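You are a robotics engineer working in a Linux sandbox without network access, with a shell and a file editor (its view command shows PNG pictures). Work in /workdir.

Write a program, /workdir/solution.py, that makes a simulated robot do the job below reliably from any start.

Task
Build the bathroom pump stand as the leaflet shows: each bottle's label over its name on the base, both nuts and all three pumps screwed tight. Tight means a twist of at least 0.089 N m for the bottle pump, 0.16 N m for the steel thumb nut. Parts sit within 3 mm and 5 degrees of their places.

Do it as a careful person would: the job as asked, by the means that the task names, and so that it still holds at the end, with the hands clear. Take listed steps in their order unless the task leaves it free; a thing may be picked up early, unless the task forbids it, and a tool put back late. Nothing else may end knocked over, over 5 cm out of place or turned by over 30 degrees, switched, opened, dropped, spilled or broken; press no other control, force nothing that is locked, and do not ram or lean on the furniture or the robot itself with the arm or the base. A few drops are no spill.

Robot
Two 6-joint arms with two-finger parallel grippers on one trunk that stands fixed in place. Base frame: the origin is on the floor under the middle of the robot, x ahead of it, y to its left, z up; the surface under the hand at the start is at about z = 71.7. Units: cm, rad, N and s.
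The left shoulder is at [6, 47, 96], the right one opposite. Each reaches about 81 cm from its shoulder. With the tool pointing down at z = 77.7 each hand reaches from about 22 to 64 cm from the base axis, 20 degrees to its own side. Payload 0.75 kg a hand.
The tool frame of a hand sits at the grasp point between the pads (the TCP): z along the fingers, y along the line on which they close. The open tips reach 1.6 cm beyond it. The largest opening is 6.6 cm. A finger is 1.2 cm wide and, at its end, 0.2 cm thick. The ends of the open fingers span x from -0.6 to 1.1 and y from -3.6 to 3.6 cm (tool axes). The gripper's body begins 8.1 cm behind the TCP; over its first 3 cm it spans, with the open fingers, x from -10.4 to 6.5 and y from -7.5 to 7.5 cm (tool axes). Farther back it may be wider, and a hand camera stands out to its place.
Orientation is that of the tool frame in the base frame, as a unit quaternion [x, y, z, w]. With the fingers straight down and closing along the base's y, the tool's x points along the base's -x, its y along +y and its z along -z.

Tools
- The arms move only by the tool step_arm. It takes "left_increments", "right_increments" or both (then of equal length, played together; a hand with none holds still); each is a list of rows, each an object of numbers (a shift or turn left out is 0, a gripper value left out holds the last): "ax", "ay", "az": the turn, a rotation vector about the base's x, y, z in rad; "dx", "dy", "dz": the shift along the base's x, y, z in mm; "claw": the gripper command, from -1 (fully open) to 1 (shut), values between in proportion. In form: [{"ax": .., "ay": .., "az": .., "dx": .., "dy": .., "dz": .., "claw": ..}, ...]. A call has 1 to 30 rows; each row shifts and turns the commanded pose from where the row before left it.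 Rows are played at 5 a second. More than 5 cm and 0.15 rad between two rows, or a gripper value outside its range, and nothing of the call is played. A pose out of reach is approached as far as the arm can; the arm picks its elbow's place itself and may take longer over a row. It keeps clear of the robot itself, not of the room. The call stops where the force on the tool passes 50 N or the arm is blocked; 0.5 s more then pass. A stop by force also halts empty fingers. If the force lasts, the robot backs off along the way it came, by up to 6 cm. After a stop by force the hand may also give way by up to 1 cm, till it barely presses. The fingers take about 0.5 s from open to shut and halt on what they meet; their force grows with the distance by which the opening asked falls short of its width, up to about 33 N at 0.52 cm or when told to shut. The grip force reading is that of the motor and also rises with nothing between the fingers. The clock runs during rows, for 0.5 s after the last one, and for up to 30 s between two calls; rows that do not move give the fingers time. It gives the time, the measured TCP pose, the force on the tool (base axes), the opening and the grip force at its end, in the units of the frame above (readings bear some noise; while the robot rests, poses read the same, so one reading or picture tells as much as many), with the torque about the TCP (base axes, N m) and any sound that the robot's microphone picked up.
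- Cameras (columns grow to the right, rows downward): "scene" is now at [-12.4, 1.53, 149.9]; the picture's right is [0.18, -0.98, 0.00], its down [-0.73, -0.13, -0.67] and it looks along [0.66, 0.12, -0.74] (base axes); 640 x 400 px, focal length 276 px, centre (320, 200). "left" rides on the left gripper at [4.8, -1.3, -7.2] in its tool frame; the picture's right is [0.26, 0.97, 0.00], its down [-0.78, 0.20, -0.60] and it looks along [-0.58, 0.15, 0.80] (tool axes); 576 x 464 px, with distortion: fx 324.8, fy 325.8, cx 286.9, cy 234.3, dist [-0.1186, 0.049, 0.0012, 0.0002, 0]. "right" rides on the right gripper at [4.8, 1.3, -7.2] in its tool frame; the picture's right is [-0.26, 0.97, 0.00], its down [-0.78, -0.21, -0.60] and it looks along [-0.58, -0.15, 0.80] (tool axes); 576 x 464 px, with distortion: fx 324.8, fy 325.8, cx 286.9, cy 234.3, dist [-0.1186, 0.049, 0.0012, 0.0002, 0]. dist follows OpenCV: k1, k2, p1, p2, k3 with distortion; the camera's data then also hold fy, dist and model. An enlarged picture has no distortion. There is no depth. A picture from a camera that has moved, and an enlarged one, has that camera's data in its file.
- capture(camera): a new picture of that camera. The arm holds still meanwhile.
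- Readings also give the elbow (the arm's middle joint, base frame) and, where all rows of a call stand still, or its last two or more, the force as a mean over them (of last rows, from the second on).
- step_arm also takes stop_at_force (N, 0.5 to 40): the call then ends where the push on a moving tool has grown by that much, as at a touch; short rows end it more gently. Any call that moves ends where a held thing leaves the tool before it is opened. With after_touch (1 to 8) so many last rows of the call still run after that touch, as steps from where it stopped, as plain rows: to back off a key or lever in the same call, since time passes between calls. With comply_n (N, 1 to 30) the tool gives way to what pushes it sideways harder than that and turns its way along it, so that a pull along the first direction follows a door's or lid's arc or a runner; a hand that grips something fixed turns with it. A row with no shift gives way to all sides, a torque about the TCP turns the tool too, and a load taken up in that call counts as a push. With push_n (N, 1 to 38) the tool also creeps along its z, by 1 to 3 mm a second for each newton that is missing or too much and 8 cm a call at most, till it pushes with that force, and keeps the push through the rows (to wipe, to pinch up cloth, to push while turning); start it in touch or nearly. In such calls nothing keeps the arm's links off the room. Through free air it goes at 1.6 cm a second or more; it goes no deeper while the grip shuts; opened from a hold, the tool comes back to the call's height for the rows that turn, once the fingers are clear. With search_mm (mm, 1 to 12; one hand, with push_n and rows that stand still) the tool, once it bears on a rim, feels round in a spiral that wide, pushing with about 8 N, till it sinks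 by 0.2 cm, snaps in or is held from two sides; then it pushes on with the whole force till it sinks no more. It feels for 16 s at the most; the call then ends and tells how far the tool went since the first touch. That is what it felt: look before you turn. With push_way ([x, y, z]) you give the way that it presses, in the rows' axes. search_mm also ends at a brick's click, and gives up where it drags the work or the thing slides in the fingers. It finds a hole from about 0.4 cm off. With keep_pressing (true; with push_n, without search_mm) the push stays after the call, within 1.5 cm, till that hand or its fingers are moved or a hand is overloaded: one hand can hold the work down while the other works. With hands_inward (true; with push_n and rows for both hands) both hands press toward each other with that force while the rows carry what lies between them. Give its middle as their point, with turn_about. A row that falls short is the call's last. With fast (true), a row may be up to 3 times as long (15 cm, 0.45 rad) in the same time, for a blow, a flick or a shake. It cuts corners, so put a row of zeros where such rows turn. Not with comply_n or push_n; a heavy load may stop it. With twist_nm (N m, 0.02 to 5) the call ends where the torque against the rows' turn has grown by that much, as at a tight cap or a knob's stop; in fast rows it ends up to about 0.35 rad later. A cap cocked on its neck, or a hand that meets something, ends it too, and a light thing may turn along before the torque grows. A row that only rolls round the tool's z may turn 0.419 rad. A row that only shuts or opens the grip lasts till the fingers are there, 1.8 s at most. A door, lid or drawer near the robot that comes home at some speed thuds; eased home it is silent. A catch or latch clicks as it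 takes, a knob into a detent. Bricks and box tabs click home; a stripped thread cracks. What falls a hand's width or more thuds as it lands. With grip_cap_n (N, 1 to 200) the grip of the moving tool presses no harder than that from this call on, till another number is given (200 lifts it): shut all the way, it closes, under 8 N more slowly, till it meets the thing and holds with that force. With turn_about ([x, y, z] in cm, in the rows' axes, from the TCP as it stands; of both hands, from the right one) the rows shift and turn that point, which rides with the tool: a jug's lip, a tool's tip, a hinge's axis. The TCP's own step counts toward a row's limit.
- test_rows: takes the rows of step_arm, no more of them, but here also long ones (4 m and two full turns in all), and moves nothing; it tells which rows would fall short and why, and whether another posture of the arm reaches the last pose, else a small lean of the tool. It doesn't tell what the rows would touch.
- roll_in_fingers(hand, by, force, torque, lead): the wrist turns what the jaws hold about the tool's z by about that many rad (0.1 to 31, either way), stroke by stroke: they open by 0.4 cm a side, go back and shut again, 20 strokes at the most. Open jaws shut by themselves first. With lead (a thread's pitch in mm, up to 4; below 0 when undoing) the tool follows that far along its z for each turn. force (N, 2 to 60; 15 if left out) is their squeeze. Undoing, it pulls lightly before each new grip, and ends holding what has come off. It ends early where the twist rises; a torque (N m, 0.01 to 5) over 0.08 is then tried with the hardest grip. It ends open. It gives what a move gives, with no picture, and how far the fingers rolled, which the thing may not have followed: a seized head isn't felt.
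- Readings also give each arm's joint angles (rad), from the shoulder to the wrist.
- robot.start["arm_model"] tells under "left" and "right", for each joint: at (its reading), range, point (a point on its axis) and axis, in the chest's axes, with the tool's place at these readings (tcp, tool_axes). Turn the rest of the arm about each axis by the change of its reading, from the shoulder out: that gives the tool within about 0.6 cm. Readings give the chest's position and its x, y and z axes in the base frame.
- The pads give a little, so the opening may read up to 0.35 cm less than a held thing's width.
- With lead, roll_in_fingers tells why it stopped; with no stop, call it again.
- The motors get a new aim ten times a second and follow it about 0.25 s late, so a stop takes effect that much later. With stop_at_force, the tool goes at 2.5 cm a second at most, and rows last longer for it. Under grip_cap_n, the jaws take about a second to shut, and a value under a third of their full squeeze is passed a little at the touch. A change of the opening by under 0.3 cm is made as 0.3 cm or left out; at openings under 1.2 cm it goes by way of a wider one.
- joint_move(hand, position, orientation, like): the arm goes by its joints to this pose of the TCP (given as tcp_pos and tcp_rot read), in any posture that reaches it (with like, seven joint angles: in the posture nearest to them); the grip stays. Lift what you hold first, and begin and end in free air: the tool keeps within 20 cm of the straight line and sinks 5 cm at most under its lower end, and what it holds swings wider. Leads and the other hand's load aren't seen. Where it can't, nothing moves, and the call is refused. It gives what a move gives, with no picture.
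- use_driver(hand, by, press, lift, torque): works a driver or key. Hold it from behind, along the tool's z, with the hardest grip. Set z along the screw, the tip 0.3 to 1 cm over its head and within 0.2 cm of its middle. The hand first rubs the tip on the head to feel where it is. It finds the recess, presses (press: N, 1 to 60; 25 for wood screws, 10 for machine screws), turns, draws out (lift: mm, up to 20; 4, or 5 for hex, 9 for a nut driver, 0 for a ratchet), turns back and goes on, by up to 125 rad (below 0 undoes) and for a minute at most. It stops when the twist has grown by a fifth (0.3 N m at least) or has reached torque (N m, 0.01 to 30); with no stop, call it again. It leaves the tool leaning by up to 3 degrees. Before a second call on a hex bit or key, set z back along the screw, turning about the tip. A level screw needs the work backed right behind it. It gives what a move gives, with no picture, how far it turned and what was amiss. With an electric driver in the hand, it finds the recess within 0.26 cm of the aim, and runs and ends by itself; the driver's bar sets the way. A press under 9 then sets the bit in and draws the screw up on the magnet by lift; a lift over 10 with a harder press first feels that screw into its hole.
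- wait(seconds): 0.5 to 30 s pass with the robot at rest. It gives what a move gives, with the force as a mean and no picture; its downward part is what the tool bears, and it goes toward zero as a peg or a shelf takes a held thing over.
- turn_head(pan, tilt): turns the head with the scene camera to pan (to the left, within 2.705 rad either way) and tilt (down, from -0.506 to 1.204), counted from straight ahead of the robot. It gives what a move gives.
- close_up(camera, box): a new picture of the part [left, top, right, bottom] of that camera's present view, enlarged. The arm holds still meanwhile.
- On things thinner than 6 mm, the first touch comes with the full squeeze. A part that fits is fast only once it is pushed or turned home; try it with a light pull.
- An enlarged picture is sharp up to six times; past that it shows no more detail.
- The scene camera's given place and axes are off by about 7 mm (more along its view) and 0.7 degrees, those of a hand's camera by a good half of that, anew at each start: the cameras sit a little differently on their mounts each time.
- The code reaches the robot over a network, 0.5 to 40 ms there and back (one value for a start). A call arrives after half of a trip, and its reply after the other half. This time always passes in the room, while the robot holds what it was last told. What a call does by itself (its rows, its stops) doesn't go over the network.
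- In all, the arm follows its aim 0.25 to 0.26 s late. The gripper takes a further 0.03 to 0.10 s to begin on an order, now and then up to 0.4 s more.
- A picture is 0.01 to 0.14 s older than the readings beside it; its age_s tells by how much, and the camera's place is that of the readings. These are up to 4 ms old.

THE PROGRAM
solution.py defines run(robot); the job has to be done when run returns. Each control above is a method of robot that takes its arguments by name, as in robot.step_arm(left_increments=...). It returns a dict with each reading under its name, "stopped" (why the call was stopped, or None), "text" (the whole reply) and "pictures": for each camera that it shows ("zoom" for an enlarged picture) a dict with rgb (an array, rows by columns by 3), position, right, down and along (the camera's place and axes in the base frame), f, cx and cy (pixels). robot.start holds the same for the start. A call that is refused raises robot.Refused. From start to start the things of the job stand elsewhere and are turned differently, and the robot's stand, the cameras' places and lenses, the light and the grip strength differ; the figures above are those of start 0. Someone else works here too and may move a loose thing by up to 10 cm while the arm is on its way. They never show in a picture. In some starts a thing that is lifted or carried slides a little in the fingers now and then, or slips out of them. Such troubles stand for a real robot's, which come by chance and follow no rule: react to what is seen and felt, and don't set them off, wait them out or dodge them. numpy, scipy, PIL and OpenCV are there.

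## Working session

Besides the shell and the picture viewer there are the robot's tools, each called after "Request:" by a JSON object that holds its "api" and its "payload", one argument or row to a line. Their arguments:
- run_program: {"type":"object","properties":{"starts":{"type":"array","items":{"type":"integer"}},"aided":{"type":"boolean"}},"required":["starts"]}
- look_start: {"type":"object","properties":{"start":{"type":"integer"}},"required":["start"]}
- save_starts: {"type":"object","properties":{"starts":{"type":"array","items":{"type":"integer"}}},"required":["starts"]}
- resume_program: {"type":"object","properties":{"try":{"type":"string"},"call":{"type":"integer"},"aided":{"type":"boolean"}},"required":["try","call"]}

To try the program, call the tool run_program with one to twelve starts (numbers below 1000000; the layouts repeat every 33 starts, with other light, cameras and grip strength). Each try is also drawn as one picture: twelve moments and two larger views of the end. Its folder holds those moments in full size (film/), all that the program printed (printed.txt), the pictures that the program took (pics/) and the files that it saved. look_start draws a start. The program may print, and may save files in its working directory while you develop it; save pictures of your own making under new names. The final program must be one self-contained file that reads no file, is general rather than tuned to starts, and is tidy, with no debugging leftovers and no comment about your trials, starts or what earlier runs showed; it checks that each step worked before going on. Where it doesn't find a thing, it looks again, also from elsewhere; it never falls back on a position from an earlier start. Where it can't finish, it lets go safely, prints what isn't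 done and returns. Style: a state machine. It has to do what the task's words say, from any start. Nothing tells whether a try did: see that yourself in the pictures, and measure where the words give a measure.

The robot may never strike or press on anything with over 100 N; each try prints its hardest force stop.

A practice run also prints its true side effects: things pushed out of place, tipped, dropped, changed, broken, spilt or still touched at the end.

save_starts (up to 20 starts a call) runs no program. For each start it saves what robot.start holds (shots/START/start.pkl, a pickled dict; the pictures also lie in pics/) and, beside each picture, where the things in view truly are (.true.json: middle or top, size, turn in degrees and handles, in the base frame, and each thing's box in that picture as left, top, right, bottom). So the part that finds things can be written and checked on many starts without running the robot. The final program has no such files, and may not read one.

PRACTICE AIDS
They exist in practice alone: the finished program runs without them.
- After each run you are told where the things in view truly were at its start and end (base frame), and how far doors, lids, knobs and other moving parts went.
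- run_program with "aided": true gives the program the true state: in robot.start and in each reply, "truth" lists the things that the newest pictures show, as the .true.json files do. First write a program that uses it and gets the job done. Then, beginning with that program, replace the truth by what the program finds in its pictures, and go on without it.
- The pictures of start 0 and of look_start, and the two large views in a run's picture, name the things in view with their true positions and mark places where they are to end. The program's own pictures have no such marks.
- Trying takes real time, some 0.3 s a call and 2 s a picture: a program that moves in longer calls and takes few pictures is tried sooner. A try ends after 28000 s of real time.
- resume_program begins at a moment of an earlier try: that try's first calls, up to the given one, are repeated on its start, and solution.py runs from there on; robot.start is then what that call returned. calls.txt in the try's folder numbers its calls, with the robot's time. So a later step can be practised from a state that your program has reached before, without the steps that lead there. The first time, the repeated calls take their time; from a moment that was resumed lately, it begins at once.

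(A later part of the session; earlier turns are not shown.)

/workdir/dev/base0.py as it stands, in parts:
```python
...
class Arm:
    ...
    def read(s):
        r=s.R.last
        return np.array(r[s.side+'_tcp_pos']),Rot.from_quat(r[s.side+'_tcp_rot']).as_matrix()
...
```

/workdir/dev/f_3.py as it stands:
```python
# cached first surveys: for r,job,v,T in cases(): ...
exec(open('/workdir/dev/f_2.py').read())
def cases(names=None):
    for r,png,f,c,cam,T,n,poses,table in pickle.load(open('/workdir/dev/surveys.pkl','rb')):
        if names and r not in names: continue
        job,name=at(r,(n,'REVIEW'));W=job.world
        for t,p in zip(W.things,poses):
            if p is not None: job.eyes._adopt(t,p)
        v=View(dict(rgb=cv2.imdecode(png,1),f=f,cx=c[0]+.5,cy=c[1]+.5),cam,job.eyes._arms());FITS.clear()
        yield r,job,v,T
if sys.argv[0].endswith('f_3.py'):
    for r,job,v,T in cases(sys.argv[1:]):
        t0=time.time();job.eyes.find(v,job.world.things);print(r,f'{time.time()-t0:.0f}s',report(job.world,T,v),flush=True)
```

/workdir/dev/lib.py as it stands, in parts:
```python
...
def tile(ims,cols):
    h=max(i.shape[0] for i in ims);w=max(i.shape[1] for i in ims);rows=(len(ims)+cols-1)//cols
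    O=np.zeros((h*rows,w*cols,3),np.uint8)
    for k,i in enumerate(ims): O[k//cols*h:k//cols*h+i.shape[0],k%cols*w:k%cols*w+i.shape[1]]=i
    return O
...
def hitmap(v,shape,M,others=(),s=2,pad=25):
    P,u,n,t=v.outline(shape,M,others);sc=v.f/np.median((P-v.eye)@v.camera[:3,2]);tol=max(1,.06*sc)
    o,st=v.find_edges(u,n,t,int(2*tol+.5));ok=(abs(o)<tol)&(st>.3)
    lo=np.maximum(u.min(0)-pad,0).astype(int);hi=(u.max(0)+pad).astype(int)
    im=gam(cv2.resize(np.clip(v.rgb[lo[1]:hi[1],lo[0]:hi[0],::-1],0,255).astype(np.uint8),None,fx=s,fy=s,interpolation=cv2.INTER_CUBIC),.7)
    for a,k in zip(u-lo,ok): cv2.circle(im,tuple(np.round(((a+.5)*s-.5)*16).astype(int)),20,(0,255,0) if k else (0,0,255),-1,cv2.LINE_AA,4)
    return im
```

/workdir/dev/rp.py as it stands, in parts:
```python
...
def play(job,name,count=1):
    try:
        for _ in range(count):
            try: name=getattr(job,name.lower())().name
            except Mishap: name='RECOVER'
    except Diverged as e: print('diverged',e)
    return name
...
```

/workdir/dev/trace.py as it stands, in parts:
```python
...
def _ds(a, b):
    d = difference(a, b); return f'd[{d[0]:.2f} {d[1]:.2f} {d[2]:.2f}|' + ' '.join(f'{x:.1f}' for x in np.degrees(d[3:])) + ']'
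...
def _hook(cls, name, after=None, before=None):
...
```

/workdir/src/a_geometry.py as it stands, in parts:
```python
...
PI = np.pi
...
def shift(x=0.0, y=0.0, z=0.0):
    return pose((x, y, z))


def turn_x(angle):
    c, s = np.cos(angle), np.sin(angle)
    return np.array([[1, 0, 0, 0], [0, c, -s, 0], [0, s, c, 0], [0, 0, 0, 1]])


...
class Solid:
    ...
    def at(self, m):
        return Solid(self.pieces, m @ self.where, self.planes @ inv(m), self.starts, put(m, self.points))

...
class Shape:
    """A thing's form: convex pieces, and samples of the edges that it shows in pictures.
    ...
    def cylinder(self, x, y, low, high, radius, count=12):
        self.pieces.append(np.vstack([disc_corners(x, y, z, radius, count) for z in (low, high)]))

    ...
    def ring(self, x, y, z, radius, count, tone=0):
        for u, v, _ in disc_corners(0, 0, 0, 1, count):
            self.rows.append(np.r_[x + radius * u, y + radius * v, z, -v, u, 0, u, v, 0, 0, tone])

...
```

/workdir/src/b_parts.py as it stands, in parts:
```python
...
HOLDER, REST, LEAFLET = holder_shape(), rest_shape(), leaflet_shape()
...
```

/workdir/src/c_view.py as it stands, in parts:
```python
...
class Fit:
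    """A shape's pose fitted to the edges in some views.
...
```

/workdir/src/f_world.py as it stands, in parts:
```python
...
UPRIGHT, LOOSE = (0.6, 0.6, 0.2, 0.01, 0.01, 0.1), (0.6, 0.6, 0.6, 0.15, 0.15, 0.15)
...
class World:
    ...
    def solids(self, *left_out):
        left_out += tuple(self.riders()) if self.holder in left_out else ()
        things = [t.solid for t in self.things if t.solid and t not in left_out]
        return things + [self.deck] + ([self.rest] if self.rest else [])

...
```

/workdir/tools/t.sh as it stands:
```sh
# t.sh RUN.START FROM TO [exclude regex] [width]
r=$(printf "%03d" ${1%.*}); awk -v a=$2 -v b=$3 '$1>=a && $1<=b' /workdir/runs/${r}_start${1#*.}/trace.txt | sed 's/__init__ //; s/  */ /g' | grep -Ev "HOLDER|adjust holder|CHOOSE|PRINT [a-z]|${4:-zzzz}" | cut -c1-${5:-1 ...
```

View /workdir/v/a.png

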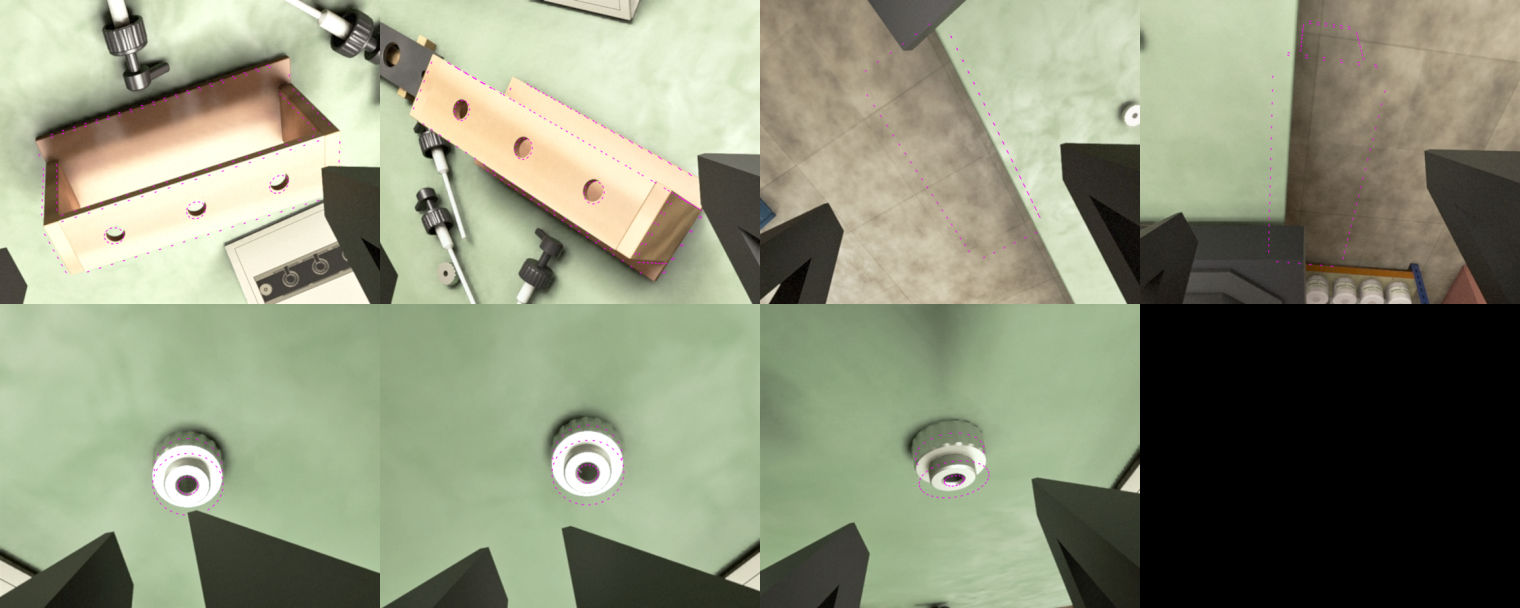

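```bash
cd /workdir && cat > /tmp/t13.py <<'E'
exec(open('/workdir/dev/f_4.py').read())
V=[];_hook(Eyes,'hand',lambda r,m,*a,**k: V.append(r));ims=[]
job,name=at('37.3',(74,'EXAMINE'));t=job.thing;job.eyes.find=lambda *a,**k:0;p=t.pose;play(job,name);O=job.world.solids(t)
print([(round(f.quality,2),f.count) for f,s,g,vs,o in FITS if s is t.kind.sketch and f.quality>.45])
for v in V:
    f=Fit(HOLDER,p,[v],UPRIGHT,.8,O);f2=Fit(HOLDER,p,[v],LOOSE,.8,O);print(f.quality,_ds(f.pose,p),f2.quality,_ds(f2.pose,p));ims.append(hitmap(v,HOLDER,f.pose,O,1,10))
cv2.imwrite('/workdir/v/a.png',tile(ims,2))
print([l for l in open('/workdir/runs/037_start3/trace.txt') if 'update' in l or 'calibrate' in l])
V.clear()
for n,st in ((459,'EXAMINE'),(460,'GRASP')):
    job,name=at('37.12',(n,st));t=job.thing;job.eyes.find=lambda *a,**k:0;play(job,name);p=t.pose
for h in (.4,.5,.55,.6,.65,.7):
  o=[]
  for r in (.62,.66,.7,.74):
    s=Shape(.4);s.cylinder(0,0,h,1.4,1.2,24);s.cylinder(0,0,0,h,r);s.ring(0,0,1.4,1.2,32);s.ring(0,0,h,1.2,24);s.ring(0,0,0,r,16);s.ring(0,0,h,r,16);s.ring(0,0,0,.34,12)
    o.append(np.mean([Fit(s,p@shift(z=1.4)@turn_x(PI),[v],UPRIGHT,.4).quality for v in V]))
  print(h,np.array(o))
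E
python3 /tmp/t13.py
```

```text
[(np.float64(0.5), 398), (np.float64(0.53), 398), (np.float64(0.53), 394), (np.float64(0.52), 394), (np.float64(0.53), 403), (np.float64(0.53), 401), (np.float64(0.55), 400), (np.float64(0.5), 400), (np.float64(0.47), 385), (np.float64(0.45), 387), (np.float64(0.46), 383), (np.float64(0.45), 242), (np.float64(0.47), 242), (np.float64(0.45), 242), (np.float64(0.47), 224), (np.float64(0.47), 225)]
0.8444444444444444 d[-0.06 0.19 -0.26|0.3 0.3 0.5] 0.8333333333333334 d[-0.06 0.20 -0.30|0.3 0.5 0.6]
0.8390243902439024 d[0.03 0.17 0.03|0.2 0.2 0.2] 0.8780487804878049 d[0.04 0.22 -0.01|0.4 0.2 0.2]
['  26     33  update [0.7 1.  1.  0.9 0.5 0.7 0.7 2.1] \n', '  43     60  update [0.7 1.  1.1 0.9 0.4 0.7 0.7 2.1 1.6 1.7 0.9 1.9 2.6 1.4 1.8 0.8] \n', '  45     65   fit<calibrate> BASE q0.91 n404 d[0.10 0.05 -0.14|0.1 0.3 0.1] \n', '  45     65  calibrate True (33.53,17.02,72.56 y-69.3 t0.0) ERR[-0.37  0.02  0.06] y-70 t0 pockets [ 6.25  0.   -6.25] scene d[0.32 -0.12 -1.60|0.2 0.1 -0.1] cpu7\n']
0.4 [0.71 0.76 0.8  0.88]
0.5 [0.72 0.73 0.89 0.91]
0.55 [0.63 0.72 0.78 0.88]
0.6 [0.65 0.67 0.72 0.81]
0.65 [0.66 0.63 0.67 0.74]
0.7 [0.6  0.63 0.66 0.73]
```

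View /workdir/v/a.png

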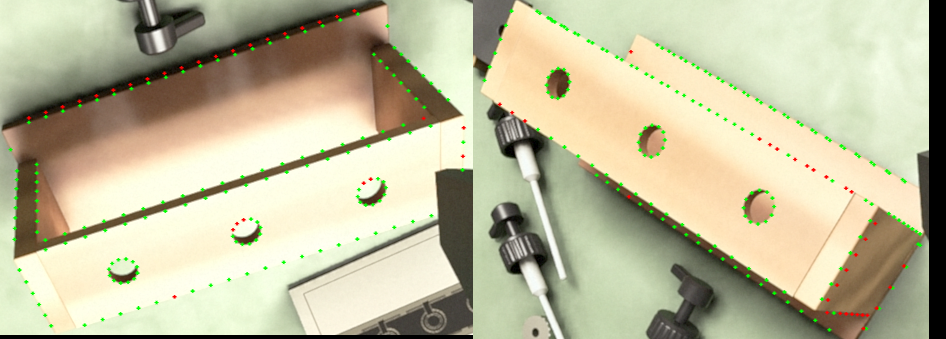

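```bash
cd /workdir && grep -E "left the tool|left the fingers|oddly" runs/03*/trace.txt | sed -E 's/Mishap.*(row [0-9]+).*@/\1/; s/runs.//; s/trace.txt//' | cut -c1-130; sh tools/t.sh 37.9 196 300 'fit<|twist|steer|press|find|CHOOSE' 135 | awk '{k=$3; c[k]++; if (c[k]<7 || k!~/see_|lower/) print}' | head -60; sh tools/t.sh 37.0 630 642 'fit<|twist|steer|press|find|CHOOSE' 135;  sh tools/t.sh 37.13 868 884 'fit<|steer|press|find|CHOOSE|see_' 135
```

```text
032_start12/:1021   1070 !! TURN pump1 row 1 play<follow<twist<_screw<turn
032_start12/:1021   1070 PRINT turn: stopped in row 1 (left hand): the held thing left the tool; the commanded pose is now the mea
033_start14/: 969   1043 !! TURN pump0 row 3 play<follow<twist<_screw<turn
033_start14/: 969   1043 PRINT turn: stopped in row 3 (right hand): the held thing left the tool; the commanded pose is now the me
033_start2/: 850   1008 !! PUT_BACK pump0 row 5 play<follow<glide<_travel<travel<put_back
033_start2/: 850   1008 PRINT put_back: stopped in row 5 (right hand): the held thing left the tool; the commanded pose is now the
033_start8/: 238    272 !! GRASP plate row 8 play<follow<pass_through<grasp
033_start8/: 238    272 PRINT grasp: stopped in row 8 (right hand): the held thing left the tool; the commanded pose is now the me
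037_start12/: 443    455 !! CARRY nut0 row 1 play<follow<glide<_travel<travel<carry
037_start12/: 443    455 PRINT carry: stopped in row 1 (right hand): the held thing left the tool; the commanded pose is now the m
037_start9/: 107    193 !! GRASP conditioner row 8 play<follow<pass_through<grasp
037_start9/: 107    193 PRINT grasp: stopped in row 8 (left hand): the held thing left the tool; the commanded pose is now the mea
 197 304 see_stand (37.61,6.81,71.25 y-79.4 t0.0) ERR[-0.69 0.21 -0.05] y-79 t0 drift[ 0.09 -0.14 0. ] -0.13 
 202 310 lower to 0.50 at 1.80 
 203 312 lower to 2.90 at 2.99 
 204 312 see_load (37.71,7.02,75.04 y-79.7 t1.4) ERR[-0.88 0.28 -0.16] y-85 t2 open2.17 
 206 312 see_stand (37.61,6.81,71.25 y-79.4 t0.0) ERR[-0.69 0.21 -0.05] y-79 t0 drift[ 0.09 -0.14 0. ] -0.13 
 210 316 lower to 0.50 at 1.83 
 211 333 feel_in 1.80 clock: 332.9 left_tcp_pos: [36.97, 5.66, 85.78] left_tcp_rot: [0.798, 0.447, 0.359, -0.186] left_wrist_force: [2.
 212 334 lower to 2.90 at 2.03 
 213 334 see_load (37.27,6.50,74.12 y-80.1 t0.8) ERR[-0.94 0.29 -0.18] y-88 t2 open2.15 
 215 334 see_stand (37.61,6.82,71.25 y-79.4 t0.0) ERR[-0.69 0.22 -0.05] y-79 t0 drift[ 0.09 -0.13 0. ] -0.13 
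 218 338 lower to 0.50 at 1.76 
 219 340 lower to 2.90 at 2.76 
 220 340 see_load (37.67,7.12,74.82 y-80.1 t1.5) ERR[-0.9 0.36 -0.09] y-88 t3 open2.15 
 222 340 see_stand (37.60,6.82,71.25 y-79.4 t0.0) ERR[-0.7 0.22 -0.05] y-79 t0 drift[ 0.08 -0.13 0. ] -0.13 
 226 345 see_load (37.44,6.83,74.81 y-80.0 t0.9) ERR[-0.97 0.24 -0.09] y-87 t3 open2.15 
 228 345 see_stand (37.60,6.82,71.25 y-79.4 t0.0) ERR[-0.7 0.22 -0.05] y-79 t0 drift[ 0.08 -0.14 0. ] -0.13 
 235 368 feel_in 2.14 clock: 367.9 left_tcp_pos: [36.7, 5.86, 86.07] left_tcp_rot: [0.785, 0.468, 0.362, -0.183] left_wrist_force: [-0.
 237 369 see_load (37.61,6.50,74.12 y-79.3 t2.5) ERR[-0.94 0.3 -0.09] y-89 t4 open2.15 
 239 369 see_stand (37.60,6.82,71.26 y-79.4 t0.0) ERR[-0.7 0.22 -0.04] y-79 t0 drift[ 0.08 -0.13 0. ] -0.12 
 247 378 see_load (37.42,7.00,75.04 y-79.6 t1.8) ERR[-0.99 0.29 -0.06] y-89 t3 open2.15 
 259 403 feel_in 1.84 clock: 403.1 left_tcp_pos: [37.29, 5.71, 86.05] left_tcp_rot: [0.781, 0.465, 0.369, -0.193] left_wrist_force: [2.
 260 404 !! SEAT conditioner Mishap("the conditioner bottle doesn't go in") @ seat
 260 404 RECOVER conditioner
 267 406 CARRY conditioner
 268 406 route conditioner held bold - -> l w2.3 t55 o2.2 c0.6 @45,28 
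 270 410 SET_DOWN conditioner
 272 412 RELEASE conditioner
 275 415 EXAMINE conditioner
 279 420 examine conditioner (45.43,28.00,71.18 y-68.1 t0.3) ERR[-0.88 0.26 -0.12] y-69 t0 w0.16 frontTrue 
 279 420 route conditioner l w4.6 t0 o2.0 c0.2 @45,28 -> l w4.6 t0 o2.0 c0.2 slot0 
 279 420 GRASP conditioner
 282 424 adjust conditioner True (45.46,28.07,71.21 y-66.9 t0.1) ERR[-0.83 0.37 -0.09] y-69 t0 
 286 429 set_opening left 0.0 -> 4.48 grip33.0 
 287 431 CARRY conditioner
 290 434 SEAT conditioner
 632 701 LIFT pump0
 633 702 set_opening right 0.0 -> 2.92 grip32.3 
 634 704 lower to 1.70 at 1.92 
 636 704 see_stand (29.06,7.20,71.58 y-83.7 t0.0) ERR[-0.64 -0.1 -0.12] y-83 t0 drift[0.17 0.08 0. ] -0.13 
 637 705 SEAT pump0
 639 705 see_stand (29.06,7.18,71.58 y-83.6 t0.0) ERR[-0.64 -0.12 -0.12] y-83 t0 drift[0.17 0.07 0. ] -0.01 
 639 705 !! SEAT pump0 Mishap('the arm has no straight way to its aim') @ line<pass_through<seat
 639 705 RECOVER pump0
 639 705 RELEASE pump0
 870 991 twist -1.54 torque -0.11 z87.63 
 870 991 SEAT pump2
 880 996 lower to -0.30 at 0.15 
 880 996 RELEASE pump2
 882 997 !! RELEASE pump2 Mishap('the arm has no straight way to its aim') @ line<pass_through<release
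 882 997 RECOVER pump2
 884 1004 REVIEW pump2
```

```bash
cd /workdir && sed -n '/^class Arm/,/^class Rig/p' src/e_arm.py | sed -n '/def slack/,$p'
```

```text
(no output)
```

```bash
cd /workdir && wc -l src/*.py && ls runs | tail -30 && ls bak
```

```text
   267 src/a_geometry.py
   172 src/b_parts.py
   180 src/c_view.py
   118 src/d_search.py
   356 src/e_arm.py
   238 src/f_world.py
   363 src/g_plan.py
   577 src/h_eyes.py
   506 src/i_job.py
  2777 total
033_start15
033_start16
033_start2
033_start4
033_start6
033_start7
033_start8
033_start9
034_start1
034_start11
034_start17
034_start18
034_start2
034_start4
034_start6
034_start8
035_start0
036_start0
037_start0
037_start10
037_start12
037_start13
037_start14
037_start15
037_start16
037_start3
037_start5
037_start6
037_start7
037_start9
a
b
c
d
e
f
```

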